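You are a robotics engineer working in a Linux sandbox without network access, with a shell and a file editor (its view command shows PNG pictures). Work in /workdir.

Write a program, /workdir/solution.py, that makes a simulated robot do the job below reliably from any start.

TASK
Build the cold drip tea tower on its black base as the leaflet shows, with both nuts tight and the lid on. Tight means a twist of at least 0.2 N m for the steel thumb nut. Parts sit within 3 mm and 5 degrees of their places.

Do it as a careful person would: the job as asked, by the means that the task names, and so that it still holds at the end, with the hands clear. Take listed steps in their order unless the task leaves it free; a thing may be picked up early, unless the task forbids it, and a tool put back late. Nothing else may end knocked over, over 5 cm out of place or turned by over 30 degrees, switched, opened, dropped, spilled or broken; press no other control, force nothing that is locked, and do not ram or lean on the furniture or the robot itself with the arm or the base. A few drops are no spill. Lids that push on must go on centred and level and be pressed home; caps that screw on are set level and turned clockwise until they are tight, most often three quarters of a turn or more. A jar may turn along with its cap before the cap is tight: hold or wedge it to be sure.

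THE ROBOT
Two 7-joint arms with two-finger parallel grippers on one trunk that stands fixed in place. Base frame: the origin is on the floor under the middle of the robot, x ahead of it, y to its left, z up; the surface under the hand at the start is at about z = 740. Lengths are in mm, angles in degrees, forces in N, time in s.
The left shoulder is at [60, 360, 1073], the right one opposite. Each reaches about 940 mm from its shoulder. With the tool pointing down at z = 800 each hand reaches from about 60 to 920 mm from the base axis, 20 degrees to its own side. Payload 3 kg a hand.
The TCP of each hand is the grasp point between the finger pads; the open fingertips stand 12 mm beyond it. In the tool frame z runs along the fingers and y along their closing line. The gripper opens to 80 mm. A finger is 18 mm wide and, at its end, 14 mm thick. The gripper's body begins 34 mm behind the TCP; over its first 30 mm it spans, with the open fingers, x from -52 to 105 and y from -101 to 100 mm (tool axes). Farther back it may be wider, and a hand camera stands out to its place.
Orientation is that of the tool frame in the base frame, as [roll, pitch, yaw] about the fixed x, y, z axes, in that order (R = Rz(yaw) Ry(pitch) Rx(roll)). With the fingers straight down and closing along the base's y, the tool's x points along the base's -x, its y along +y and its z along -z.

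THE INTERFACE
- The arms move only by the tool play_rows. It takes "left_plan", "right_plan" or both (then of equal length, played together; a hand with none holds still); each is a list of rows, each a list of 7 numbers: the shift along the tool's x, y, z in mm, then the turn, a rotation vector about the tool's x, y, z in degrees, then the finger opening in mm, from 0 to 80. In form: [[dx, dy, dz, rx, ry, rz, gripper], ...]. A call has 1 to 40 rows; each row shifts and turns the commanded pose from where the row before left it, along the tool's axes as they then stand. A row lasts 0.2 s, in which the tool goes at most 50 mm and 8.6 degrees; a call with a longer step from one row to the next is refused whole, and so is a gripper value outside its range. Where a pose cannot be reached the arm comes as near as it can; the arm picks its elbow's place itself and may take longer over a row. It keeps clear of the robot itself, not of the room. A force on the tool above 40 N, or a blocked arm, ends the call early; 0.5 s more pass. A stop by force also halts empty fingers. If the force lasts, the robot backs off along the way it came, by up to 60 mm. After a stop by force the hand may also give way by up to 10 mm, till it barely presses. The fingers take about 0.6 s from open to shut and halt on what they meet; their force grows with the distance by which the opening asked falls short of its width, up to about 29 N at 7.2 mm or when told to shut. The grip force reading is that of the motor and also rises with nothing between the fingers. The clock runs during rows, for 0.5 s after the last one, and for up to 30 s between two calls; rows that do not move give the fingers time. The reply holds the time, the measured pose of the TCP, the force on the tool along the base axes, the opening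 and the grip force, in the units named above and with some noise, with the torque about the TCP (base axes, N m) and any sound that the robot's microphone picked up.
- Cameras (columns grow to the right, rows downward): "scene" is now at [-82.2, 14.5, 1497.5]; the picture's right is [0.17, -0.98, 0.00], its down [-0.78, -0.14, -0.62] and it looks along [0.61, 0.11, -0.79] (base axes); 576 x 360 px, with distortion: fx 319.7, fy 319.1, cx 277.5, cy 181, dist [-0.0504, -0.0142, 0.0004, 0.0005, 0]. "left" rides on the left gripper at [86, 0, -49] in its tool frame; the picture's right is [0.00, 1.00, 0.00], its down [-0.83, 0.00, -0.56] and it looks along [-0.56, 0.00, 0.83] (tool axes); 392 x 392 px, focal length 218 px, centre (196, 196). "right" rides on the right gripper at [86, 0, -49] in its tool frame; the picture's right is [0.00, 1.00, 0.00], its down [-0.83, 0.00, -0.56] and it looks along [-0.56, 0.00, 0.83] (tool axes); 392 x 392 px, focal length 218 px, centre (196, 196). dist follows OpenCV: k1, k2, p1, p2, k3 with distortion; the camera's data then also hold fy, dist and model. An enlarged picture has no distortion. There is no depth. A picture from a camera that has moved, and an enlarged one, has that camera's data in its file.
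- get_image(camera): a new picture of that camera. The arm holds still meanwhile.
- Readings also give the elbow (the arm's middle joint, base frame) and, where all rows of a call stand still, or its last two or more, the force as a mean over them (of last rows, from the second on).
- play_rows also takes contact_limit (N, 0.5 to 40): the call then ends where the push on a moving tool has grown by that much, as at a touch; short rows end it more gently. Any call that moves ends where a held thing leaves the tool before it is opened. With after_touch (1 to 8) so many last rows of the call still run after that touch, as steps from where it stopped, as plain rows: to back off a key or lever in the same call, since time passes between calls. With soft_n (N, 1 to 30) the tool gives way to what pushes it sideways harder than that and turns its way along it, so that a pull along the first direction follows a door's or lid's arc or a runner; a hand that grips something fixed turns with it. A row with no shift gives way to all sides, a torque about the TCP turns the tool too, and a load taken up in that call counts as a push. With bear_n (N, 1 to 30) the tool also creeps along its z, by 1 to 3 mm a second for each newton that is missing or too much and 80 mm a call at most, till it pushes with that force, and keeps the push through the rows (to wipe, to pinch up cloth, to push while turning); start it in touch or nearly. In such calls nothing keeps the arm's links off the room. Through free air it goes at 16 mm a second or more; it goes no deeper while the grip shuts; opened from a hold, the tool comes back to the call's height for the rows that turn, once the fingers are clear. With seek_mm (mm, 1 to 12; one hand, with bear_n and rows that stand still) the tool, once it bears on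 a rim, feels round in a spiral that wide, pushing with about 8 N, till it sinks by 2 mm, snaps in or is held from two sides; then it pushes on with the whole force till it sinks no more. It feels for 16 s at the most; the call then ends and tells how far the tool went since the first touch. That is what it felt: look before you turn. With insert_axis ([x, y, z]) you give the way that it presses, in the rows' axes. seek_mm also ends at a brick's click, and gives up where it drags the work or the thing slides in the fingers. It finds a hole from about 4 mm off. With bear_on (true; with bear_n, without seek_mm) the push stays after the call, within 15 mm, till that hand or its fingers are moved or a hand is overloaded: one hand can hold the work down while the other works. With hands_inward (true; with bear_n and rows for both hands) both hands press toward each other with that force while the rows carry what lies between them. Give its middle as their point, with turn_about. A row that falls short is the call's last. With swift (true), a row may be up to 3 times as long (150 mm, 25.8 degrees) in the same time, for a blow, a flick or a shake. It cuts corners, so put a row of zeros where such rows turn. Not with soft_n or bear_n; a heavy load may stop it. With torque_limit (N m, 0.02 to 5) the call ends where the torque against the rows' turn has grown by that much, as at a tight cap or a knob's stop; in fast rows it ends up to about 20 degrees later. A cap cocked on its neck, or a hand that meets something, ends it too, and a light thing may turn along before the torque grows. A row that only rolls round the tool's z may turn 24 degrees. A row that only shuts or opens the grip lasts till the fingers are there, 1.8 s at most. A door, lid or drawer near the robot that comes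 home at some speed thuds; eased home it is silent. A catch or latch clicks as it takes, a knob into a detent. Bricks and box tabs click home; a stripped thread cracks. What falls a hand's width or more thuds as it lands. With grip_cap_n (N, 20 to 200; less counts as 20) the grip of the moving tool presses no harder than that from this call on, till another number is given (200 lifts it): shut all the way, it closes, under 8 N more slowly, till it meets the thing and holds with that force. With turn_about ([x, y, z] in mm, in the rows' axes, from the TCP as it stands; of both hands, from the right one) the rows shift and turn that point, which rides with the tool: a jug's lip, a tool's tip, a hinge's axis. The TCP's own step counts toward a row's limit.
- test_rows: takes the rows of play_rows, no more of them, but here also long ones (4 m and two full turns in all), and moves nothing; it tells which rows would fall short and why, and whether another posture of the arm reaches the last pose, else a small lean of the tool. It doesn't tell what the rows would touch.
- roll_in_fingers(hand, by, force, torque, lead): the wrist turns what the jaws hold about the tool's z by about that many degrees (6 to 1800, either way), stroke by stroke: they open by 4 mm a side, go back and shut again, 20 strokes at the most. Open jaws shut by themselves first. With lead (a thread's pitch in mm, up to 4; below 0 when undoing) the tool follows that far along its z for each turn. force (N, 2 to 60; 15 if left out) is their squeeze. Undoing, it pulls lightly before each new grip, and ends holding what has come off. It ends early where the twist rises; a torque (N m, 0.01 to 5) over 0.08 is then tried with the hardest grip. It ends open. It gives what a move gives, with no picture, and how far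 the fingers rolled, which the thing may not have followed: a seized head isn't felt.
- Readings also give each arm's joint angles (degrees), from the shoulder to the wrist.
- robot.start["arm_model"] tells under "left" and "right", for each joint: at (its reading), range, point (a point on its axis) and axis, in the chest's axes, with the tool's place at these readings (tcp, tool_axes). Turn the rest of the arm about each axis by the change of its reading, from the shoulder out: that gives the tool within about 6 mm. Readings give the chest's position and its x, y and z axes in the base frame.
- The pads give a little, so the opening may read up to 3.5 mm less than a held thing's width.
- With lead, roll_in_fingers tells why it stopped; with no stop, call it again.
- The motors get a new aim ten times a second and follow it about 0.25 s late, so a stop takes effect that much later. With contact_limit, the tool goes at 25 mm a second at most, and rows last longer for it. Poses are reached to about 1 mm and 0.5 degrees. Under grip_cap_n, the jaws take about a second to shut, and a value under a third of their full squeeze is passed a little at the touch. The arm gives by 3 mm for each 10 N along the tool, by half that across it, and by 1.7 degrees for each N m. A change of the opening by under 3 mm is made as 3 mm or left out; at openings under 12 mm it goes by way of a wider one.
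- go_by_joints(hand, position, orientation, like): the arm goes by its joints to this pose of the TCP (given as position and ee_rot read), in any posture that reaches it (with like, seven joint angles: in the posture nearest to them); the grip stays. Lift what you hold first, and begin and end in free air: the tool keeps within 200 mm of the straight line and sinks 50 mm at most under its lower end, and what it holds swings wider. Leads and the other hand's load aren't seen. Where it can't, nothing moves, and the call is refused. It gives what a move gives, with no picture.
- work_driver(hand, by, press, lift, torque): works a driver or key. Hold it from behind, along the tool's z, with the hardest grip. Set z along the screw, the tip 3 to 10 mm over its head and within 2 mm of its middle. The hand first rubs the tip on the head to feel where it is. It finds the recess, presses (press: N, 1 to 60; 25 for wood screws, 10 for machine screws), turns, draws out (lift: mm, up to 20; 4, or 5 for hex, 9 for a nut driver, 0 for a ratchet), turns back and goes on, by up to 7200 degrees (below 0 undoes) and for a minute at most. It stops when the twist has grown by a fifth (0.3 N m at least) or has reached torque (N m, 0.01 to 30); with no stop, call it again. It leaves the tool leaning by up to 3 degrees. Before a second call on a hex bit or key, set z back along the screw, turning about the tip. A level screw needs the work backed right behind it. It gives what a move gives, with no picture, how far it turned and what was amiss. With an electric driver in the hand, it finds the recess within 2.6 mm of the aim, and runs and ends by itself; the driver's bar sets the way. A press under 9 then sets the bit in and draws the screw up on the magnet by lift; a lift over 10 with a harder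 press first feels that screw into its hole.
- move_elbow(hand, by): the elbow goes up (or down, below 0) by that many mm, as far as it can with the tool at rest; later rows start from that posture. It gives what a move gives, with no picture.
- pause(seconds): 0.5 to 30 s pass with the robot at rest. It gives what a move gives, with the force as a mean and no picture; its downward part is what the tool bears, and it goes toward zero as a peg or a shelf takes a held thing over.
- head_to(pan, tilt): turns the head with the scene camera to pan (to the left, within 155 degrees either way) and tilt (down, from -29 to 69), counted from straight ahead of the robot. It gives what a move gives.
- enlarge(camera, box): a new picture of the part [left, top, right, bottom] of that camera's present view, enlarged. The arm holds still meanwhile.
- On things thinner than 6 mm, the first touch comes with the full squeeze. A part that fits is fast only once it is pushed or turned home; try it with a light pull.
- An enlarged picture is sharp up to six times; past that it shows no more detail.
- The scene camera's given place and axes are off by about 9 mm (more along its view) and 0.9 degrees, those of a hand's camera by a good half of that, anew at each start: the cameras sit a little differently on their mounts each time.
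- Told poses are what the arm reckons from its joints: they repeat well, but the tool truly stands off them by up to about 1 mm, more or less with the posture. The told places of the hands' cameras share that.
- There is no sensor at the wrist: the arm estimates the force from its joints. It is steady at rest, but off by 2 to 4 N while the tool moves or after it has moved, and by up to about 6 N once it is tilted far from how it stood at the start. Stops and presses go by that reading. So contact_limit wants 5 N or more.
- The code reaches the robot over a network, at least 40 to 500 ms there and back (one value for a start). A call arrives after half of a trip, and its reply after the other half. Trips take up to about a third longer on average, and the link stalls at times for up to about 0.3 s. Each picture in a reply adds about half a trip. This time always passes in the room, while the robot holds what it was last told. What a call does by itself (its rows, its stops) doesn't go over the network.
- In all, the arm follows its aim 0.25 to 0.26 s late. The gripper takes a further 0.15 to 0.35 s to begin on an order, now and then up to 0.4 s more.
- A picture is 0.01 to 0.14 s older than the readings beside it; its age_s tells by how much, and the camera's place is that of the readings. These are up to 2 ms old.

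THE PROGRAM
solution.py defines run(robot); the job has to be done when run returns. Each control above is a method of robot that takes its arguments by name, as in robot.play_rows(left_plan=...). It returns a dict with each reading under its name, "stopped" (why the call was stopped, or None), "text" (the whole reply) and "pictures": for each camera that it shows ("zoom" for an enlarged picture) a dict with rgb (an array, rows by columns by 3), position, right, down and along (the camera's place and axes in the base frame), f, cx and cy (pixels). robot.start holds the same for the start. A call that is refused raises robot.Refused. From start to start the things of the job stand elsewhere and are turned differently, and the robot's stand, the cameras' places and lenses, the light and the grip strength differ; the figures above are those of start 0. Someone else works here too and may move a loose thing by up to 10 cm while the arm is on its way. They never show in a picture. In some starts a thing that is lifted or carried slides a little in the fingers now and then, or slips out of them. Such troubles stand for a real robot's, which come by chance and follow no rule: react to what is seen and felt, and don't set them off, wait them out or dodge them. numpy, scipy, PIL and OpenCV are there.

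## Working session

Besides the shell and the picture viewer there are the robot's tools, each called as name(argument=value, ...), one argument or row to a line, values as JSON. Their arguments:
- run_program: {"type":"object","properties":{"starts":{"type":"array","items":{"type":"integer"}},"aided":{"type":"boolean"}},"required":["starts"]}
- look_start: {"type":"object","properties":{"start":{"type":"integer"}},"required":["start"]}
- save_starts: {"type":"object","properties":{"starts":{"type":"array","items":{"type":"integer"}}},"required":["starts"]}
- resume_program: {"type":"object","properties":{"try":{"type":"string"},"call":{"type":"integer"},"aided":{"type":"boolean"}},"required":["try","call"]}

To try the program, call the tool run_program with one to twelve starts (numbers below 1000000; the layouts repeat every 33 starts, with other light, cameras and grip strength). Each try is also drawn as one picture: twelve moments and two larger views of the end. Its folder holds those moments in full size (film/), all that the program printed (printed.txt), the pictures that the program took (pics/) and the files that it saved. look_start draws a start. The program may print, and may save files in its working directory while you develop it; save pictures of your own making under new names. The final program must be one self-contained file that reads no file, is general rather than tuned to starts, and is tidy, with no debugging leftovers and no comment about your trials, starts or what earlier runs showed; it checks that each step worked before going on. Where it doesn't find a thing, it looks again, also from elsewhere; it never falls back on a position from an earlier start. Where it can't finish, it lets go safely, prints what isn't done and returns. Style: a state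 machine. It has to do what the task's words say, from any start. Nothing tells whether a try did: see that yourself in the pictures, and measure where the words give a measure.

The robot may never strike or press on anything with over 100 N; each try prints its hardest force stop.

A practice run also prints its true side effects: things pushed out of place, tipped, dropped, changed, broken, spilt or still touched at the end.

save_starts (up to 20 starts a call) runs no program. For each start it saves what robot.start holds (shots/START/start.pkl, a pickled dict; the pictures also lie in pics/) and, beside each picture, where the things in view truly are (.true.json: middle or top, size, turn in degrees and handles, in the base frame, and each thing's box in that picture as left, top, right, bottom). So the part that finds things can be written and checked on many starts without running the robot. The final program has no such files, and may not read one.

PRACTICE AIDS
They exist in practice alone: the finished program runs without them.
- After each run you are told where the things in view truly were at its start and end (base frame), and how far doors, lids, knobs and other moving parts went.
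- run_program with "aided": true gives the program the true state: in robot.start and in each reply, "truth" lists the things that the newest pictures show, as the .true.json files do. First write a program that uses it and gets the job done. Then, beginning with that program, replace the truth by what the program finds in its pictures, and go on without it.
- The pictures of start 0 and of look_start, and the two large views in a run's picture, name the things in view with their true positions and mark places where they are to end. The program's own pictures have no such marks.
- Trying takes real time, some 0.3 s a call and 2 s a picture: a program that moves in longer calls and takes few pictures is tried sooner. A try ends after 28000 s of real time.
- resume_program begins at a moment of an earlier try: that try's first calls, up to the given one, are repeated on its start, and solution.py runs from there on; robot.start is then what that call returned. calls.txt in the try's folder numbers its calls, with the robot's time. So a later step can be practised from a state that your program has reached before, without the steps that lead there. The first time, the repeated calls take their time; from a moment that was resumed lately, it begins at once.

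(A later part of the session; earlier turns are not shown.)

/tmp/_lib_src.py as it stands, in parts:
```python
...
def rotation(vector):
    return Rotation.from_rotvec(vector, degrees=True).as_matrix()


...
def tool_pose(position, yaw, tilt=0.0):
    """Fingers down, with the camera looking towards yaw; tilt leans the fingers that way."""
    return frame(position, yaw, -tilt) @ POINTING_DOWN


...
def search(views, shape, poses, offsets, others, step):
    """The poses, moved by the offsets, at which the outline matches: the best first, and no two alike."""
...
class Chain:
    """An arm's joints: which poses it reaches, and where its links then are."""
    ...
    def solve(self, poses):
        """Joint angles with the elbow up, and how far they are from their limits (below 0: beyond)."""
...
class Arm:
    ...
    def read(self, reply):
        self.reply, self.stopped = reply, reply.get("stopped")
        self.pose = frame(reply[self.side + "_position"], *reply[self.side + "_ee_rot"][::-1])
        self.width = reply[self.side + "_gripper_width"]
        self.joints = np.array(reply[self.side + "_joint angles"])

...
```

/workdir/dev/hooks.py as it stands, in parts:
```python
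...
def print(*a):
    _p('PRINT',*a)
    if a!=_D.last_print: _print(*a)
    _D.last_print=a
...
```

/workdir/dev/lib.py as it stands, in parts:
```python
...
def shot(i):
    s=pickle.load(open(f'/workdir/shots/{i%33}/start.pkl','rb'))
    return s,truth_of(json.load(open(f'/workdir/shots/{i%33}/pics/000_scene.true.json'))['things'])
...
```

run_program(
  starts=[128,129,130,131,132,133,134,135,136,137,138,139],
  aided=false,
)

```text
start 128: the program ran to its end; ended at 1071 s after 445 calls; force stops 0; side effects: none; picture: runs/039_start128/film.png
truly, at the start (base frame, mm): tea tower base middle [526.0, 63.0, 852.0], turned -93.0 degrees; amber tea flask middle [837.0, -159.0, 773.0], turned -23.0 degrees; green leaf glass middle [911.0, 224.0, 778.0], turned -101.0 degrees; blue water glass middle [317.0, 255.0, 786.0], turned -176.0 degrees; dark lower shelf middle [649.0, -60.0, 747.0], turned -94.0 degrees; pale upper shelf middle [797.0, 28.0, 747.0], turned 13.0 degrees; leaf sieve middle [464.0, -180.0, 769.0], turned -160.0 degrees; wooden tower lid middle [330.0, -41.0, 756.0], turned 116.0 degrees; steel thumb nut middle [379.0, 68.0, 748.0], turned -111.0 degrees; steel thumb nut middle [311.0, 61.0, 748.0], turned -175.0 degrees; tea tower leaflet middle [613.0, 284.0, 873.0], turned 0.0 degrees
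truly, at the end (base frame, mm): tea tower base middle [526.0, 64.0, 852.0], turned -94.0 degrees; amber tea flask middle [526.0, 63.0, 797.0], turned 105.0 degrees; green leaf glass middle [526.0, 63.0, 874.0], turned 16.0 degrees; blue water glass middle [527.0, 63.0, 974.0], turned -114.0 degrees; dark lower shelf middle [527.0, 63.0, 851.0], turned -93.0 degrees; pale upper shelf middle [527.0, 63.0, 943.0], turned 86.0 degrees; leaf sieve middle [527.0, 62.0, 892.0], turned -115.0 degrees; wooden tower lid middle [526.0, 63.0, 1028.0], turned -175.0 degrees; steel thumb nut middle [530.0, 127.0, 958.0], turned -90.0 degrees; steel thumb nut middle [522.0, 0.0, 958.0], turned -119.0 degrees
The tower is built.
calls 445 pics 107 t 1071 cpu 56

start 129: the program ran to its end; ended at 1390 s after 615 calls; force stops 0; side effects: none; picture: runs/039_start129/film.png
truly, at the start (base frame, mm): tea tower base middle [534.0, 4.0, 852.0], turned -4.0 degrees; amber tea flask middle [595.0, -242.0, 773.0], turned 98.0 degrees; green leaf glass middle [882.0, -5.0, 778.0], turned -131.0 degrees; blue water glass middle [424.0, -263.0, 786.0], turned 80.0 degrees; dark lower shelf middle [487.0, -126.0, 747.0], turned 2.0 degrees; pale upper shelf middle [763.0, -101.0, 747.0], turned 120.0 degrees; leaf sieve middle [337.0, 125.0, 769.0], turned 138.0 degrees; wooden tower lid middle [315.0, -98.0, 756.0], turned -147.0 degrees; steel thumb nut middle [481.0, 113.0, 748.0], turned -86.0 degrees; steel thumb nut middle [613.0, -131.0, 748.0], turned -41.0 degrees; tea tower leaflet middle [749.0, 271.0, 873.0], turned 10.0 degrees
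truly, at the end (base frame, mm): tea tower base middle [534.0, 4.0, 852.0], turned -4.0 degrees; blue water glass middle [535.0, 4.0, 974.0], turned 70.0 degrees; dark lower shelf middle [535.0, 4.0, 851.0], turned -4.0 degrees; pale upper shelf middle [535.0, 4.0, 943.0], turned -4.0 degrees; wooden tower lid middle [535.0, 4.0, 1028.0], turned -120.0 degrees; steel thumb nut middle [470.0, 8.0, 958.0], turned -17.0 degrees
carry, sieve: the part has left the fingers
set_down, sieve: the part has left the fingers
The tower is built.
calls 615 pics 156 t 1390 cpu 132

start 130: the program ran to its end; ended at 1276 s after 481 calls; force stops 0; side effects: none; picture: runs/039_start130/film.png
truly, at the start (base frame, mm): tea tower base middle [490.0, 72.0, 852.0], turned -17.0 degrees; amber tea flask middle [662.0, 173.0, 773.0], turned -14.0 degrees; green leaf glass middle [893.0, 44.0, 778.0], turned 31.0 degrees; blue water glass middle [391.0, 233.0, 786.0], turned 142.0 degrees; dark lower shelf middle [594.0, -184.0, 747.0], turned 110.0 degrees; pale upper shelf middle [695.0, -31.0, 747.0], turned 89.0 degrees; leaf sieve middle [281.0, -51.0, 769.0], turned -111.0 degrees; wooden tower lid middle [479.0, -123.0, 756.0], turned -173.0 degrees; steel thumb nut middle [297.0, 98.0, 748.0], turned -61.0 degrees; steel thumb nut middle [631.0, 60.0, 748.0], turned 3.0 degrees; tea tower leaflet middle [704.0, 346.0, 873.0], turned 1.0 degrees
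truly, at the end (base frame, mm): tea tower base middle [489.0, 72.0, 852.0], turned -17.0 degrees; amber tea flask middle [489.0, 72.0, 797.0], turned 125.0 degrees; green leaf glass middle [490.0, 72.0, 874.0], turned 56.0 degrees; blue water glass middle [489.0, 72.0, 974.0], turned -110.0 degrees; dark lower shelf middle [489.0, 72.0, 851.0], turned 163.0 degrees; pale upper shelf middle [489.0, 71.0, 943.0], turned 162.0 degrees; wooden tower lid middle [488.0, 72.0, 1028.0], turned -160.0 degrees; steel thumb nut middle [550.0, 53.0, 958.0], turned 47.0 degrees; steel thumb nut middle [428.0, 91.0, 958.0], turned 113.0 degrees
The tower is built.
calls 481 pics 113 t 1276 cpu 54

start 131: the program ran to its end; ended at 1023 s after 430 calls; force stops 0; side effects: none; picture: runs/039_start131/film.png
truly, at the start (base frame, mm): tea tower base middle [560.0, 37.0, 852.0], turned 158.0 degrees; amber tea flask middle [719.0, 41.0, 773.0], turned -154.0 degrees; green leaf glass middle [655.0, 182.0, 778.0], turned 0.0 degrees; blue water glass middle [488.0, -114.0, 786.0], turned 53.0 degrees; dark lower shelf middle [803.0, -95.0, 747.0], turned 164.0 degrees; pale upper shelf middle [827.0, 119.0, 747.0], turned 80.0 degrees; leaf sieve middle [581.0, -112.0, 769.0], turned 129.0 degrees; wooden tower lid middle [441.0, 278.0, 756.0], turned -118.0 degrees; steel thumb nut middle [481.0, 193.0, 748.0], turned -34.0 degrees; steel thumb nut middle [382.0, 102.0, 748.0], turned -159.0 degrees; tea tower leaflet middle [731.0, 384.0, 873.0], turned 0.0 degrees
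truly, at the end (base frame, mm): tea tower base middle [560.0, 36.0, 852.0], turned 158.0 degrees; amber tea flask middle [560.0, 36.0, 797.0], turned -171.0 degrees; green leaf glass middle [560.0, 37.0, 874.0], turned 9.0 degrees; blue water glass middle [560.0, 37.0, 974.0], turned -160.0 degrees; dark lower shelf middle [560.0, 36.0, 851.0], turned 159.0 degrees; pale upper shelf middle [560.0, 37.0, 943.0], turned 159.0 degrees; leaf sieve middle [561.0, 37.0, 892.0], turned 100.0 degrees; wooden tower lid middle [559.0, 36.0, 1028.0], turned -151.0 degrees; steel thumb nut middle [620.0, 13.0, 958.0], turned 21.0 degrees; steel thumb nut middle [501.0, 60.0, 958.0], turned 21.0 degrees
The tower is built.
calls 430 pics 101 t 1023 cpu 52

start 132: the program ran to its end; ended at 1160 s after 485 calls; force stops 0; side effects: none; picture: runs/039_start132/film.png
truly, at the start (base frame, mm): tea tower base middle [459.0, 181.0, 852.0], turned 8.0 degrees; amber tea flask middle [665.0, 319.0, 773.0], turned 128.0 degrees; green leaf glass middle [815.0, 232.0, 778.0], turned 8.0 degrees; blue water glass middle [275.0, 245.0, 786.0], turned -36.0 degrees; dark lower shelf middle [627.0, 156.0, 747.0], turned 96.0 degrees; pale upper shelf middle [800.0, -11.0, 747.0], turned -166.0 degrees; leaf sieve middle [295.0, 127.0, 769.0], turned -129.0 degrees; wooden tower lid middle [513.0, -10.0, 756.0], turned 109.0 degrees; steel thumb nut middle [717.0, 173.0, 748.0], turned -129.0 degrees; steel thumb nut middle [432.0, 52.0, 748.0], turned 73.0 degrees; tea tower leaflet middle [681.0, 490.0, 873.0], turned 3.0 degrees
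truly, at the end (base frame, mm): tea tower base middle [459.0, 181.0, 852.0], turned 7.0 degrees; amber tea flask middle [459.0, 181.0, 797.0], turned 155.0 degrees; green leaf glass middle [459.0, 181.0, 874.0], turned 166.0 degrees; blue water glass middle [459.0, 181.0, 974.0], turned -53.0 degrees; dark lower shelf middle [459.0, 181.0, 851.0], turned 8.0 degrees; pale upper shelf middle [459.0, 181.0, 943.0], turned 7.0 degrees; leaf sieve middle [460.0, 180.0, 892.0], turned -138.0 degrees; wooden tower lid middle [460.0, 181.0, 1028.0], turned 146.0 degrees; steel thumb nut middle [523.0, 189.0, 958.0], turned -76.0 degrees; steel thumb nut middle [396.0, 173.0, 958.0], turned 133.0 degrees
The tower is built.
calls 485 pics 117 t 1160 cpu 60

start 133: the program ran to its end; ended at 1241 s after 525 calls; force stops 0; side effects: none; picture: runs/039_start133/film.png
truly, at the start (base frame, mm): tea tower base middle [550.0, 49.0, 852.0], turned -3.0 degrees; amber tea flask middle [794.0, 163.0, 773.0], turned -74.0 degrees; green leaf glass middle [926.0, 177.0, 778.0], turned -168.0 degrees; blue water glass middle [393.0, 46.0, 786.0], turned -19.0 degrees; dark lower shelf middle [693.0, 81.0, 747.0], turned 89.0 degrees; pale upper shelf middle [798.0, 1.0, 747.0], turned 102.0 degrees; leaf sieve middle [401.0, -183.0, 769.0], turned -70.0 degrees; wooden tower lid middle [461.0, 170.0, 756.0], turned 129.0 degrees; steel thumb nut middle [585.0, 180.0, 748.0], turned 160.0 degrees; steel thumb nut middle [721.0, -62.0, 748.0], turned -105.0 degrees; tea tower leaflet middle [756.0, 346.0, 873.0], turned 5.0 degrees
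truly, at the end (base frame, mm): tea tower base middle [550.0, 49.0, 852.0], turned -2.0 degrees; green leaf glass middle [550.0, 50.0, 874.0], turned -147.0 degrees; blue water glass middle [550.0, 49.0, 974.0], turned -51.0 degrees; dark lower shelf middle [550.0, 50.0, 851.0], turned 178.0 degrees; pale upper shelf middle [550.0, 49.0, 943.0], turned 177.0 degrees; wooden tower lid middle [551.0, 49.0, 1028.0], turned 61.0 degrees; steel thumb nut middle [486.0, 52.0, 958.0], turned -29.0 degrees; steel thumb nut middle [614.0, 47.0, 958.0], turned 123.0 degrees
The tower is built.
calls 523 pics 125 t 1240 cpu 68

start 134: the program ran to its end; ended at 1132 s after 479 calls; force stops 0; side effects: none; picture: runs/039_start134/film.png
truly, at the start (base frame, mm): tea tower base middle [591.0, 14.0, 852.0], turned 93.0 degrees; amber tea flask middle [734.0, 10.0, 773.0], turned 170.0 degrees; green leaf glass middle [911.0, 116.0, 778.0], turned 148.0 degrees; blue water glass middle [419.0, 54.0, 786.0], turned 164.0 degrees; dark lower shelf middle [590.0, -198.0, 747.0], turned 167.0 degrees; pale upper shelf middle [788.0, -131.0, 747.0], turned -178.0 degrees; leaf sieve middle [374.0, 265.0, 769.0], turned 117.0 degrees; wooden tower lid middle [319.0, 84.0, 756.0], turned 0.0 degrees; steel thumb nut middle [455.0, 172.0, 748.0], turned -39.0 degrees; steel thumb nut middle [677.0, 153.0, 748.0], turned 88.0 degrees; tea tower leaflet middle [639.0, 354.0, 873.0], turned -1.0 degrees
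truly, at the end (base frame, mm): tea tower base middle [591.0, 14.0, 852.0], turned 93.0 degrees; amber tea flask middle [592.0, 15.0, 797.0], turned 101.0 degrees; green leaf glass middle [592.0, 15.0, 874.0], turned 55.0 degrees; blue water glass middle [592.0, 15.0, 974.0], turned -103.0 degrees; dark lower shelf middle [591.0, 14.0, 851.0], turned -87.0 degrees; pale upper shelf middle [591.0, 15.0, 943.0], turned 92.0 degrees; wooden tower lid middle [591.0, 14.0, 1028.0], turned 2.0 degrees; steel thumb nut middle [593.0, -50.0, 958.0], turned -56.0 degrees; steel thumb nut middle [588.0, 78.0, 958.0], turned -145.0 degrees
The tower is built.
calls 479 pics 113 t 1132 cpu 64

start 135: the program ran to its end; ended at 1248 s after 473 calls; force stops 0; side effects: none; picture: runs/039_start135/film.png
truly, at the start (base frame, mm): tea tower base middle [481.0, -12.0, 852.0], turned 8.0 degrees; amber tea flask middle [864.0, -18.0, 773.0], turned -96.0 degrees; green leaf glass middle [839.0, 99.0, 778.0], turned 33.0 degrees; blue water glass middle [402.0, 191.0, 786.0], turned -50.0 degrees; dark lower shelf middle [708.0, -20.0, 747.0], turned 1.0 degrees; pale upper shelf middle [809.0, -269.0, 747.0], turned -2.0 degrees; leaf sieve middle [298.0, 209.0, 769.0], turned -111.0 degrees; wooden tower lid middle [572.0, -184.0, 756.0], turned -139.0 degrees; steel thumb nut middle [297.0, -215.0, 748.0], turned 45.0 degrees; steel thumb nut middle [665.0, 56.0, 748.0], turned -46.0 degrees; tea tower leaflet middle [701.0, 304.0, 873.0], turned 2.0 degrees
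truly, at the end (base frame, mm): tea tower base middle [481.0, -12.0, 852.0], turned 8.0 degrees; amber tea flask middle [480.0, -11.0, 797.0], turned -172.0 degrees; green leaf glass middle [480.0, -11.0, 874.0], turned 17.0 degrees; blue water glass middle [480.0, -12.0, 974.0], turned -42.0 degrees; dark lower shelf middle [481.0, -11.0, 851.0], turned -172.0 degrees; pale upper shelf middle [480.0, -12.0, 943.0], turned 8.0 degrees; leaf sieve middle [481.0, -11.0, 892.0], turned 42.0 degrees; wooden tower lid middle [480.0, -12.0, 1028.0], turned -107.0 degrees; steel thumb nut middle [417.0, -21.0, 958.0], turned -146.0 degrees; steel thumb nut middle [544.0, -3.0, 958.0], turned -15.0 degrees
The tower is built.
calls 473 pics 113 t 1248 cpu 59

start 136: the program ran to its end; ended at 1110 s after 469 calls; force stops 0; side effects: none; picture: runs/039_start136/film.png
truly, at the start (base frame, mm): tea tower base middle [458.0, 155.0, 852.0], turned -25.0 degrees; amber tea flask middle [743.0, -60.0, 773.0], turned 29.0 degrees; green leaf glass middle [877.0, 99.0, 778.0], turned -127.0 degrees; blue water glass middle [300.0, -6.0, 786.0], turned 171.0 degrees; dark lower shelf middle [629.0, 129.0, 747.0], turned 88.0 degrees; pale upper shelf middle [774.0, 214.0, 747.0], turned -171.0 degrees; leaf sieve middle [656.0, -33.0, 769.0], turned 118.0 degrees; wooden tower lid middle [411.0, -71.0, 756.0], turned 28.0 degrees; steel thumb nut middle [761.0, 29.0, 748.0], turned 15.0 degrees; steel thumb nut middle [286.0, 96.0, 748.0], turned -10.0 degrees; tea tower leaflet middle [578.0, 416.0, 873.0], turned -2.0 degrees
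truly, at the end (base frame, mm): tea tower base middle [458.0, 155.0, 852.0], turned -26.0 degrees; amber tea flask middle [458.0, 155.0, 797.0], turned 21.0 degrees; green leaf glass middle [458.0, 154.0, 874.0], turned -141.0 degrees; blue water glass middle [457.0, 154.0, 974.0], turned 0.0 degrees; dark lower shelf middle [458.0, 154.0, 851.0], turned -26.0 degrees; pale upper shelf middle [458.0, 155.0, 943.0], turned 154.0 degrees; wooden tower lid middle [458.0, 155.0, 1028.0], turned -148.0 degrees; steel thumb nut middle [400.0, 182.0, 958.0], turned -112.0 degrees; steel thumb nut middle [515.0, 127.0, 958.0], turned -132.0 degrees
The tower is built.
calls 469 pics 107 t 1110 cpu 52

start 137: the program ran to its end; ended at 1221 s after 476 calls; force stops 0; side effects: none; picture: runs/039_start137/film.png
truly, at the start (base frame, mm): tea tower base middle [526.0, 100.0, 852.0], turned 83.0 degrees; amber tea flask middle [917.0, -81.0, 773.0], turned 10.0 degrees; green leaf glass middle [832.0, 206.0, 778.0], turned 112.0 degrees; blue water glass middle [369.0, 104.0, 786.0], turned -3.0 degrees; dark lower shelf middle [669.0, 108.0, 747.0], turned -96.0 degrees; pale upper shelf middle [819.0, 67.0, 747.0], turned 113.0 degrees; leaf sieve middle [678.0, -105.0, 769.0], turned -65.0 degrees; wooden tower lid middle [576.0, -68.0, 756.0], turned 136.0 degrees; steel thumb nut middle [757.0, -71.0, 748.0], turned 50.0 degrees; steel thumb nut middle [497.0, -65.0, 748.0], turned -25.0 degrees; tea tower leaflet middle [658.0, 368.0, 873.0], turned -2.0 degrees
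truly, at the end (base frame, mm): tea tower base middle [526.0, 100.0, 852.0], turned 82.0 degrees; amber tea flask middle [527.0, 100.0, 797.0], turned -22.0 degrees; green leaf glass middle [528.0, 100.0, 874.0], turned -5.0 degrees; blue water glass middle [526.0, 100.0, 974.0], turned 79.0 degrees; dark lower shelf middle [527.0, 100.0, 851.0], turned -98.0 degrees; pale upper shelf middle [527.0, 100.0, 943.0], turned 82.0 degrees; wooden tower lid middle [527.0, 100.0, 1028.0], turned 140.0 degrees; steel thumb nut middle [517.0, 37.0, 958.0], turned -97.0 degrees; steel thumb nut middle [535.0, 163.0, 958.0], turned -34.0 degrees
The tower is built.
calls 476 pics 117 t 1221 cpu 61

start 138: the program ran to its end; ended at 1659 s after 784 calls; force stops 0; side effects: none; picture: runs/039_start138/film.png
truly, at the start (base frame, mm): tea tower base middle [447.0, 106.0, 852.0], turned -166.0 degrees; amber tea flask middle [877.0, 0.0, 773.0], turned -9.0 degrees; green leaf glass middle [883.0, 90.0, 778.0], turned -5.0 degrees; blue water glass middle [282.0, -21.0, 786.0], turned 29.0 degrees; dark lower shelf middle [630.0, 89.0, 747.0], turned -79.0 degrees; pale upper shelf middle [726.0, 31.0, 747.0], turned 86.0 degrees; leaf sieve middle [447.0, -109.0, 769.0], turned 80.0 degrees; wooden tower lid middle [421.0, -23.0, 756.0], turned -179.0 degrees; steel thumb nut middle [622.0, -35.0, 748.0], turned -110.0 degrees; steel thumb nut middle [494.0, -19.0, 748.0], turned -77.0 degrees; tea tower leaflet middle [563.0, 323.0, 873.0], turned 6.0 degrees
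truly, at the end (base frame, mm): tea tower base middle [447.0, 106.0, 852.0], turned -166.0 degrees; amber tea flask middle [958.0, -44.0, 773.0], turned -10.0 degrees; green leaf glass middle [883.0, 90.0, 778.0], turned -5.0 degrees; blue water glass middle [282.0, -21.0, 786.0], turned 29.0 degrees; dark lower shelf middle [630.0, 89.0, 747.0], turned -79.0 degrees; pale upper shelf middle [726.0, 31.0, 747.0], turned 86.0 degrees; leaf sieve middle [447.0, -109.0, 769.0], turned 80.0 degrees; wooden tower lid middle [421.0, -23.0, 756.0], turned -179.0 degrees; steel thumb nut middle [622.0, -35.0, 748.0], turned -110.0 degrees; steel thumb nut middle [494.0, -19.0, 748.0], turned -77.0 degrees
choose, flask: neither hand can get at the part
survey, flask: the flask is not seen
choose, flask: neither hand can get at the part
survey, flask: the flask is not seen
choose, flask: neither hand can get at the part
survey, flask: the flask is not seen
choose, flask: neither hand can get at the part
survey, flask: the flask is not seen
choose, flask: neither hand can get at the part
survey, flask: the flask is not seen
Not done; these are not in the tower: flask, dark shelf, green glass, sieve, pale shelf, first nut, second nut, blue glass, lid.
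calls 784 pics 291 t 1659 cpu 1305

start 139: the program ran to its end; ended at 1227 s after 510 calls; force stops 0; side effects: none; picture: runs/039_start139/film.png
truly, at the start (base frame, mm): tea tower base middle [435.0, 241.0, 852.0], turned 10.0 degrees; amber tea flask middle [808.0, 60.0, 773.0], turned -155.0 degrees; green leaf glass middle [680.0, 320.0, 778.0], turned -28.0 degrees; blue water glass middle [269.0, 278.0, 786.0], turned -81.0 degrees; dark lower shelf middle [626.0, 105.0, 747.0], turned 97.0 degrees; pale upper shelf middle [842.0, 256.0, 747.0], turned 98.0 degrees; leaf sieve middle [419.0, 43.0, 769.0], turned -28.0 degrees; wooden tower lid middle [319.0, 86.0, 756.0], turned 117.0 degrees; steel thumb nut middle [723.0, 220.0, 748.0], turned -88.0 degrees; steel thumb nut middle [515.0, 127.0, 748.0], turned -96.0 degrees; tea tower leaflet middle [673.0, 496.0, 873.0], turned -5.0 degrees
truly, at the end (base frame, mm): tea tower base middle [436.0, 241.0, 852.0], turned 10.0 degrees; amber tea flask middle [436.0, 241.0, 797.0], turned 16.0 degrees; green leaf glass middle [435.0, 241.0, 874.0], turned -12.0 degrees; blue water glass middle [436.0, 241.0, 974.0], turned -140.0 degrees; dark lower shelf middle [436.0, 242.0, 851.0], turned -169.0 degrees; pale upper shelf middle [436.0, 241.0, 943.0], turned 11.0 degrees; leaf sieve middle [436.0, 242.0, 892.0], turned 25.0 degrees; wooden tower lid middle [436.0, 241.0, 1028.0], turned 148.0 degrees; steel thumb nut middle [498.0, 253.0, 958.0], turned -75.0 degrees; steel thumb nut middle [373.0, 229.0, 958.0], turned 103.0 degrees
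lift, lid: the part has left the fingers
The tower is built.
calls 510 pics 126 t 1227 cpu 76
```

```bash
cd /workdir && export OMP_NUM_THREADS=1 && tail -5 /tmp/dry_all.txt; grep -v go_by_joints runs/039_start138/log.txt | cut -c1-220 | sed -n 14,50p; cat > dev/t69.py <<'EOF'
"reach against tilt"
exec(open('/workdir/dev/lib.py').read())
s,T=shot(138); ch=Chain(s,'right')
print(ch.limits.T, ch.shoulder); print(ch.points); print(ch.tool[:3,3])
for z in (755,786,820):
  for tilt in (0,30,40,47,55,62,70,80):
    best=[]
    for yaw in range(0,360,15):
        rs=np.arange(700,1100,4.0)
        az=20
        poses=np.array([tool_pose((60+r*np.cos(np.radians(az)),-360+r*np.sin(np.radians(az)),z),az+yaw,0) for r in rs])
        turn=rotation(np.array([np.sin(np.radians(az)),-np.cos(np.radians(az)),0])*tilt)
        poses[:,:3,:3]=turn@poses[:,:3,:3]
        j,e=ch.solve(poses)
        best.append((rs[e>=0].max() if (e>=0).any() else 0,yaw,j[np.flatnonzero(e>=0)[-1]] if (e>=0).any() else None))
    b=max(best,key=lambda b:b[0]); print(z,tilt,b[0],b[1],b[2],[int(x[0]) for x in best[::6]])
EOF
python3 dev/t69.py
```

```text
28 43s c373 sw174 flask:r*56/15/L0 green:l*52/22/L0 pale:l58/0/L0 second:l*25/22/L0 lid:r*18/22/L0   | 
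29 25s c353 sw184 green:l*52/22/L0 pale:l16/0/L0 blue:r*58/15/L0   | 
30 13s c338 sw180 green:r*52/45/L0 pale:r58/0/L0   | 
31 18s c365 sw193 green:l*52/38/L0 pale:l58/0/L0 second:l*25/38/L0   | 
32 15s c343 sw181 flask:l*56/22/L0 pale:l16/0/L0   | 
[  73.4 c52]   calibrate 5 [446.17 106.41 740.  ] yaw 14.11 lean 0.00 miss 0.41 [-2.36  0.33  1.88] [ 0.25  0.15 -0.21]
[  76.8 c54]   calibrate 6 [446.12 106.4  740.  ] yaw 14.11 lean 0.00 miss 0.41 [-2.29  0.33  1.94] [ 0.27  0.12 -0.2 ]
[  76.8 c54] STATE survey flask cpu 5 pics 15
[  93.7 c68]   accept find blue glass True q [0.78] col 0.92 [281.72 -20.63 739.09] yaw -0.00 lean 0.01 moved  
[  93.7 c68]   accept find green glass True q [0.48] col 0.97 [884.51  90.42 739.99] yaw -0.00 lean 0.00 moved  
[  93.7 c68]   accept find flask True q [0.58] col 0.83 [875.47  -0.19 740.53] yaw 0.00 lean 0.00 moved  
[  93.7 c68]   accept find pale shelf True q [0.9] col 0.95 [725.05  31.15 739.86] yaw 85.99 lean 0.00 moved  
[  93.7 c68]   accept find dark shelf True q [0.85] col 0.90 [629.76  89.91 739.04] yaw 101.26 lean 0.01 moved  
[  93.7 c68]   accept find lid True q [0.75] col 0.93 [419.94 -22.52 739.28] yaw -0.00 lean 0.00 moved  
[  93.7 c68]   accept find sieve True q [0.8] col 0.96 [ 446.58 -108.76  740.23] yaw -0.00 lean 0.00 moved  
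[  93.7 c68]   accept find first nut True q [0.72] col 0.98 [492.94 -18.38 739.83] yaw -0.26 lean 0.00 moved  
[  93.7 c68]   accept find second nut True q [0.74] col 0.89 [620.94 -34.74 739.74] yaw 0.02 lean 0.00 moved  
[  93.7 c68]   leaflet [562.5  323.79 740.69] yaw 5.31 lean 0.02 
[  93.7 c68] STATE choose flask cpu 26 pics 23
[  93.7 c68]   choose flask right RELAY w 56 tilt 45 gap 17 ease 13 [875.47  -0.19 786.53] part lean 0
[  93.7 c68] STATE approach flask cpu 29 pics 23
[ 134.5 c77]   accept confirm flask True q [0.97] col 0.37 [876.59  -0.07 740.09] yaw 0.00 lean 0.01 moved [ 1.12  0.12 -0.45] 
[ 134.5 c78]   accept confirm green glass True q [0.86] col 0.79 [882.52  90.21 739.44] yaw -0.00 lean 0.00 moved [-1.99 -0.21 -0.55] 
[ 134.5 c78] STATE grasp flask cpu 30 pics 25
[ 139.8 c80]   lower free 
[ 139.8 c81]   accept confirm flask False q [0.23] col 0.00 [884.57 -12.29 740.15] yaw -0.00 lean 0.01 moved [  7.98 -12.21   0.06] 
[ 141.9 c82] STATE look_around flask cpu 30 pics 26
[ 141.9 c83]   accept find flask True q [0.72] col 0.51 [956.65 -43.53 739.62] yaw 0.00 lean 0.00 moved  
[ 141.9 c83] STATE choose flask cpu 30 pics 27
[ 141.9 c83] PRINT choose, flask: neither hand can get at the part
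[ 141.9 c83] STATE recover flask cpu 31 pics 27
[ 147.0 c86] STATE survey flask cpu 31 pics 27
[ 195.1 c124]   accept confirm base True q [0.78] col 0.85 [446.03 106.4  740.  ] yaw 13.94 lean 0.00 moved [-0.09 -0.   -0.  ] 
[ 195.1 c124]   accept find flask False q [0.27 0.24 0.24] col 0.45 [934.74 -77.99 767.65] yaw -111.05 lean 90.01 moved  
[ 195.1 c124]   accept find_in_tower flask False q [0.34] col 0.00 [445.93 106.99 764.64] yaw 13.94 lean 0.00 moved  
[ 195.1 c124]   accept flask no fits
[ 195.1 c124]   leaflet [562.5  323.79 740.69] yaw 5.31 lean 0.02 
[ 248.5 c145]   accept confirm base True q [0.76] col 0.84 [445.84 106.24 740.  ] yaw 14.03 lean 0.00 moved [-0.19 -0.15  0.  ] 
[ 248.5 c145]   accept confirm green glass True q [0.49] col 0.95 [882.45  90.21 740.67] yaw -0.00 lean 0.01 moved [-2.06 -0.21  0.68] 
[ 248.5 c145]   accept find flask False q [0.31 0.29 0.29 0.27] col 0.50 [954.33 -43.1  767.75] yaw -164.33 lean 90.00 moved  
[ 248.5 c145]   accept find_in_tower flask False q [0.27] col 0.00 [445.81 107.12 763.44] yaw 14.03 lean 0.00 moved  
[ 248.5 c145]   accept flask no fits
[[-164.  -99. -164.   30. -164.  -33. -209.]
 [ 164.   99.  164.  174.  164.  179.  119.]] [  59.83 -360.01 1073.1 ]
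[[  59.83 -360.01 1073.1 ]
 [  59.83 -360.01 1073.1 ]
 [  51.73 -362.91 1389.  ]
 [ 126.93 -329.13 1391.2 ]
 [ 453.86 -182.69 1230.3 ]
 [ 453.86 -182.69 1230.3 ]
 [ 534.17 -146.81 1123.3 ]]
[ 534.27 -146.81 1023.3 ]
755 0 796.0 0 [20.01 79.06  0.   36.32  0.   64.62 -0.  ] [796, 796, 796, 796]
755 30 872.0 0 [20.01 84.3   0.   37.48  0.01 28.22 -0.  ] [872, 872, 872, 872]
755 40 884.0 0 [20.01 87.92  0.   35.89  0.01 16.19 -0.  ] [884, 884, 884, 884]
755 47 888.0 0 [20.01 92.01  0.   32.21  0.01  8.78 -0.  ] [888, 888, 888, 888]
755 55 884.0 0 [20.01 93.12  0.   34.96  0.03 -3.08 -0.02] [884, 884, 884, 884]
755 62 876.0 0 [ 20.01  95.2    0.    35.51  -0.   -12.7    0.01] [876, 876, 876, 876]
755 70 860.0 0 [ 20.01  96.91   0.    37.55   0.   -24.46   0.  ] [860, 860, 860, 860]
755 80 0 0 None [0, 0, 0, 0]
786 0 800.0 0 [20.01 76.38  0.   36.64  0.   66.98 -0.  ] [800, 800, 800, 800]
786 30 880.0 0 [20.01 82.27  0.   36.51  0.01 31.22 -0.  ] [880, 880, 880, 880]
786 40 892.0 0 [20.01 84.36  0.   37.73  0.01 17.92 -0.  ] [892, 892, 892, 892]
786 47 896.0 0 [20.01 86.72  0.   37.23  0.01  9.05 -0.  ] [896, 896, 896, 896]
786 55 896.0 0 [20.01 90.65  0.   34.62  0.02 -0.27 -0.01] [896, 896, 896, 896]
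786 62 888.0 0 [ 20.01  91.29   0.    37.8   -0.01 -11.08   0.01] [888, 888, 888, 888]
786 70 876.0 0 [ 20.01  94.88   0.    36.16   0.   -21.04   0.  ] [876, 876, 876, 876]
786 80 0 0 None [0, 0, 0, 0]
820 0 804.0 0 [20.01 74.78  0.   34.57  0.   70.65 -0.  ] [804, 804, 804, 804]
820 30 888.0 0 [20.01 81.31  0.   33.17  0.01 35.52 -0.  ] [888, 888, 888, 888]
820 40 900.0 0 [20.01 81.37  0.   38.08  0.01 20.55 -0.  ] [900, 900, 900, 900]
820 47 908.0 0 [20.01 87.04  0.   31.39  0.01 14.58 -0.  ] [908, 908, 908, 908]
820 55 908.0 0 [20.01 88.99  0.   32.39  0.01  3.62 -0.01] [908, 908, 908, 908]
820 62 900.0 0 [20.01 87.81  0.   38.87 -0.02 -8.68  0.02] [900, 900, 900, 900]
820 70 892.0 0 [ 20.01  93.62   0.    32.99   0.   -16.61   0.01] [892, 892, 892, 892]
820 80 868.0 0 [ 20.01  95.05   0.    36.64   0.   -31.7    0.  ] [868, 868, 868, 868]
```

View /workdir/runs/039_start138/film.png

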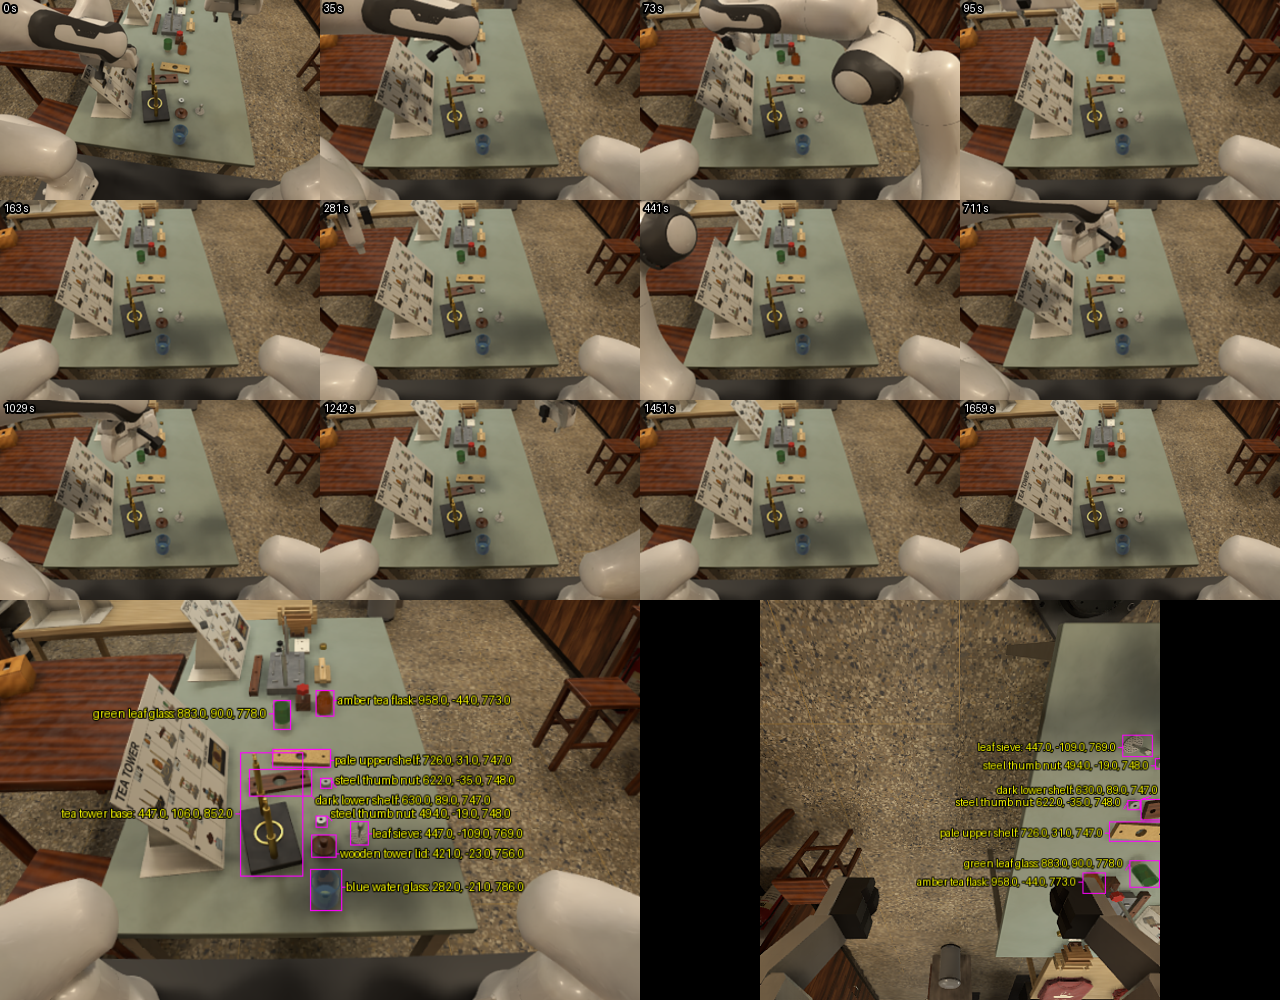

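```bash
cd /workdir && export OMP_NUM_THREADS=1 && grep -c . /tmp/dry_all.txt; grep -v '| $' /tmp/dry_all.txt; cat dev/t42.py; python3 dev/t42.py runs/039_start*; for d in runs/039_start*; do echo $d draw_out $(grep -c 'STATE draw_out' $d/log.txt) feel $(grep -c FEEL_IN $d/log.txt) look_around $(grep -c 'STATE look_around' $d/log.txt) torque $(grep -c 'torque asked' $d/log.txt) maxoff $(grep 'in tower' $d/log.txt | python3 -c "
import sys,re,numpy as np
v=[np.linalg.norm(np.array(re.search(r'\[([^\]]*)\] lean',l).group(1).split(),float)) for l in sys.stdin]
print(len(v),round(max(v,default=0),1))"); done
```

```text
33
"for runs without hooks: the sieve's check picture, and the last picture of the whole tower"
exec(open('/workdir/dev/replay.py').read())
ims=[]
for r in sys.argv[1:]:
    P=pictures(r); n=int(r.split('start')[1]); base=shot(n)[1]['base'][:3,3]; pick=None
    for a,b in zip(P,P[1:]):
        tool=View(dict(b,rgb=np.zeros((4,4,3))),Camera()).told@inverse(CAMERA_MOUNT)
        if b['n']==a['n']+1 and a['kind']==b['kind']=='zoom' and length((tool[:3,3]-base)[:2])<8 and 990<tool[2,3]<1004 and 1050<b['f']<1290: pick=b
    for d in (pick,P[-2]):
        im=np.array(Image.open(d['file']).convert('RGB')) if d else np.zeros((392,392,3),np.uint8)
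        cv2.putText(im,f"{n} #{d and d['n']}",(5,24),0,.8,(255,255,0),2); ims.append(im)
sheet(ims,'/workdir/v/a.png',6,320)
runs/039_start128 draw_out 0 feel 0 look_around 0 torque 2 maxoff 9 1.2
runs/039_start129 draw_out 0 feel 0 look_around 0 torque 2 maxoff 10 2.2
runs/039_start130 draw_out 3 feel 3 look_around 0 torque 2 maxoff 9 1.4
runs/039_start131 draw_out 0 feel 0 look_around 0 torque 2 maxoff 9 1.6
runs/039_start132 draw_out 0 feel 1 look_around 1 torque 2 maxoff 9 1.3
runs/039_start133 draw_out 0 feel 0 look_around 0 torque 2 maxoff 9 1.2
runs/039_start134 draw_out 0 feel 0 look_around 0 torque 2 maxoff 9 1.6
runs/039_start135 draw_out 0 feel 0 look_around 0 torque 2 maxoff 9 1.8
runs/039_start136 draw_out 0 feel 1 look_around 0 torque 2 maxoff 9 1.6
runs/039_start137 draw_out 0 feel 3 look_around 1 torque 2 maxoff 9 1.6
runs/039_start138 draw_out 0 feel 0 look_around 1 torque 0 maxoff 0 0
runs/039_start139 draw_out 0 feel 0 look_around 0 torque 2 maxoff 9 1.6Traceback (most recent call last):
  File "/workdir/dev/t42.py", line 9, in <module>
    for d in (pick,P[-2]):
                   ~^^^^
IndexError: list index out of range
```

```bash
cd /workdir && export OMP_NUM_THREADS=1 && ls runs/039_start128 | head -8; ls runs/039_start128/pics | head -3; ls runs/039_start128/film; cat dev/replay.py | head -20; grep -n -B12 -A8 -e 'STATE draw_out' runs/039_start130/log.txt | grep -v go_by_joints | cut -c1-260 | head -90
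```

```text
calls.txt
d010_survey.pkl
d011_measure.pkl
d012_measure.pkl
d013_measure.pkl
d014_held.pkl
d015_measure.pkl
d016_held.pkl
000_left.json
000_left.png
000_right.json
00_0s.png
01_33s.png
02_59s.png
03_116s.png
04_151s.png
05_228s.png
06_288s.png
07_406s.png
08_503s.png
09_799s.png
10_953s.png
11_1071s.png
"offline views of a run without hooks"
exec(open('/workdir/dev/lib.py').read())
from PIL import Image
def pictures(run):
    out=[]
    for f in sorted(glob.glob(f'/workdir/runs/{run}/pics/*.json'),key=lambda f:int(os.path.basename(f).split('_')[0])):
        if f.endswith('true.json') or 'scene' in f or os.path.basename(f).startswith('000'): continue
        d=json.load(open(f)); d['file']=f[:-5]+'.png'; d['n']=int(os.path.basename(f).split('_')[0]); d['kind']=os.path.basename(f)[:-5].split('_')[1]; out.append(d)
    return out
def view_of(d,cam,width=80):
    v=View(dict(d,rgb=np.array(Image.open(d['file']).convert('RGB'))),cam); v.tool=v.nominal@inverse(CAMERA_MOUNT); v.n=d['n']
    v.riders=[Body(s,inverse(CAMERA_MOUNT)) for s in (HOUSING,finger_shape(width))]; return v
def cameras(run,base):
    P=pictures(run); cams={}; i=0
    for side in('left','right'):
        while P[i]['kind']!=side: i+=1
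        i+=1; cam=cams[side]=Camera(); S=[]; b=base
        while len(S)<6 and P[i]['kind']!='right'*(side=='left') and not (P[i]['f']>420 and abs(P[i]['f']-427.9)<1):
            fit,s=sight_base(view_of(P[i],cam),b,25.0); i+=1
            if fit.quality>0.6: S.append(s); b,miss=calibrate(cam,S,b)
179-[ 496.1 c255] STATE carry pale shelf cpu 41 pics 65
180-[ 500.6 c258]   held pale shelf q 0.94 foot [ 0.38  0.04 15.51] moved [0.   0.04 0.31] turn [-0.12 -0.22 -0.28] 
181-[ 500.6 c258]   accept confirm base True q [0.74] col 0.54 [489.72  71.42 740.  ] yaw 162.57 lean 0.00 moved [ 0.29 -0.51  0.  ] 
182-[ 500.6 c258] STATE align pale shelf cpu 41 pics 66
183-[ 505.2 c260]   lower free foot 232.1 (entry 224.0 seat 196.0) off [-0.23  0.46] lean 0.1 yaw 0.2
184-[ 505.2 c261]   held pale shelf q 0.96 foot [ 0.4   0.05 15.5 ] moved [ 0.01  0.01 -0.01] turn [-0.04 -0.01  0.02] 
185-[ 510.8 c265]   steer err [ 0.02  0.49 -0.4 ] [0.08 0.11 0.41]
186-[ 510.8 c265] STATE insert pale shelf cpu 41 pics 67
187-[ 516.6 c266]     rows33 l [490.4, 71.3, 965.4] [179.8, -0.5, 162.0] F [0.6, -0.6, 3.8] M [-0.2, -0.08, 0.02] w 57.4 j [33, 3, 1, 131, 0, 46, 16] stopped in row 25 (left hand): TOUCH 
188-[ 516.6 c266]   lower TOUCH foot 209.9 (entry 224.0 seat 196.0) off [-0.15 -0.2 ] lean 0.4 yaw -0.3
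189-[ 520.4 c267]     rows2 l [489.7, 71.1, 959.9] [179.9, 0.8, 162.4] F [-1.7, -1.0, 3.9] M [-0.05, -0.34, -0.08] w 57.4 j [33, 3, 1, 133, 0, 43, 17] stopped in row 2 (left hand): it sank and bears again, or is held from two sides ['the left tool went since t
190-[ 520.4 c267]   FEEL_IN foot 204.4 (entry 224.0 seat 196.0) off [0.1  0.23] lean 1.1 yaw 0.1 stopped in row 2 (left hand): it sank and bears again, or is held from two sides; the commanded pose is now the measured one
191:[ 520.4 c267] STATE draw_out pale shelf cpu 41 pics 67
192-[ 520.4 c268]   held pale shelf q 0.90 foot [-0.28  0.03 15.27] moved [-0.68 -0.02 -0.24] turn [ 0.14 -3.97  0.07] 
193-[ 523.9 c269] STATE align pale shelf cpu 41 pics 68
194-[ 523.9 c270]   held pale shelf q 0.91 foot [-0.22  0.01 15.33] moved [ 0.06 -0.03  0.06] turn [0.01 0.11 0.04] 
195-[ 526.8 c272]   steer err [-0.09 -0.04  0.4 ] [ 0.03 -0.22  0.01]
196-[ 526.8 c272] STATE insert pale shelf cpu 41 pics 69
197-[ 532.4 c273]     rows32 l [491.2, 70.8, 965.0] [-179.9, -4.0, 162.4] F [-2.6, -0.2, 2.9] M [-0.11, -0.38, 0.11] w 57.4 j [33, 5, 1, 128, 1, 51, 15] stopped in row 24 (left hand): TOUCH 
198-[ 532.4 c273]   lower TOUCH foot 209.7 (entry 224.0 seat 196.0) off [-0.75  0.17] lean 0.1 yaw -0.0
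199-[ 536.9 c274]     rows2 l [489.4, 72.2, 959.0] [179.8, 1.3, 162.0] F [0.8, 1.4, 2.9] M [-0.33, 0.01, 0.07] w 57.4 j [33, 3, 1, 133, -1, 43, 16] stopped in row 2 (left hand): it sank and bears again, or is held from two sides ['the left tool went since the 
200-[ 536.9 c274]   FEEL_IN foot 203.7 (entry 224.0 seat 196.0) off [-0.03 -0.7 ] lean 5.4 yaw -0.4 stopped in row 2 (left hand): it sank and bears again, or is held from two sides; the commanded pose is now the measured one
201:[ 536.9 c274] STATE draw_out pale shelf cpu 41 pics 69
202-[ 536.9 c275]   held pale shelf q 0.91 foot [-0.27  0.03 15.23] moved [-0.05  0.02 -0.1 ] turn [ 0.11 -0.22  0.11] 
203-[ 540.6 c276] STATE align pale shelf cpu 42 pics 70
204-[ 540.6 c277]   held pale shelf q 0.93 foot [-0.24  0.02 15.23] moved [ 0.03 -0.01  0.  ] turn [-0.05  0.05 -0.01] 
205-[ 546.3 c281]   steer err [ 0.01  0.25 -0.7 ] [ 0.12 -0.17  0.2 ]
206-[ 546.3 c281] STATE insert pale shelf cpu 42 pics 71
207-[ 548.8 c282]     rows33 l [491.4, 71.1, 977.7] [-179.9, -4.4, 162.3] F [-2.2, -0.7, 1.3] M [-0.2, -0.33, 0.1] w 57.4 j [32, 4, 1, 128, 2, 53, 15] stopped in row 8 (left hand): TOUCH 
208-[ 548.8 c282]   lower TOUCH foot 222.5 (entry 224.0 seat 196.0) off [-0.77 -0.19] lean 0.2 yaw -0.2
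209:[ 548.8 c282] STATE draw_out pale shelf cpu 42 pics 71
210-[ 548.8 c283]   held pale shelf q 0.94 foot [-0.26  0.01 15.26] moved [-0.02 -0.01  0.03] turn [-0.05 -0.09  0.01] 
211-[ 551.2 c284] STATE align pale shelf cpu 42 pics 72
212-[ 551.2 c285]   held pale shelf q 0.94 foot [-0.25  0.01 15.26] moved [ 0.  0. -0.] turn [-0.01  0.01 -0.02] 
213-[ 557.6 c289]   steer err [-0.6  -0.84  0.03] [ 0.08 -0.07  0.2 ]
214-[ 557.6 c289] STATE insert pale shelf cpu 42 pics 73
215-[ 564.1 c290]     rows32 l [491.3, 72.3, 960.6] [-179.9, -4.4, 162.3] F [0.5, -1.9, 2.3] M [-0.02, -0.05, 0.0] w 57.4 j [32, 5, 2, 128, 1, 50, 15] stopped in row 28 (left hand): TOUCH 
216-[ 564.1 c290]   lower TOUCH foot 205.4 (entry 224.0 seat 196.0) off [-0.33 -1.3 ] lean 0.1 yaw -0.2
217-[ 568.6 c291]     rows2 l [490.6, 72.5, 950.4] [-179.9, -1.4, 162.7] F [0.4, -1.9, 2.0] M [-0.03, -0.21, 0.02] w 57.4 j [32, 5, 2, 131, 0, 45, 16] stopped in row 2 (left hand): it sank and bears again, or is held from two sides ['the left tool went since t
```

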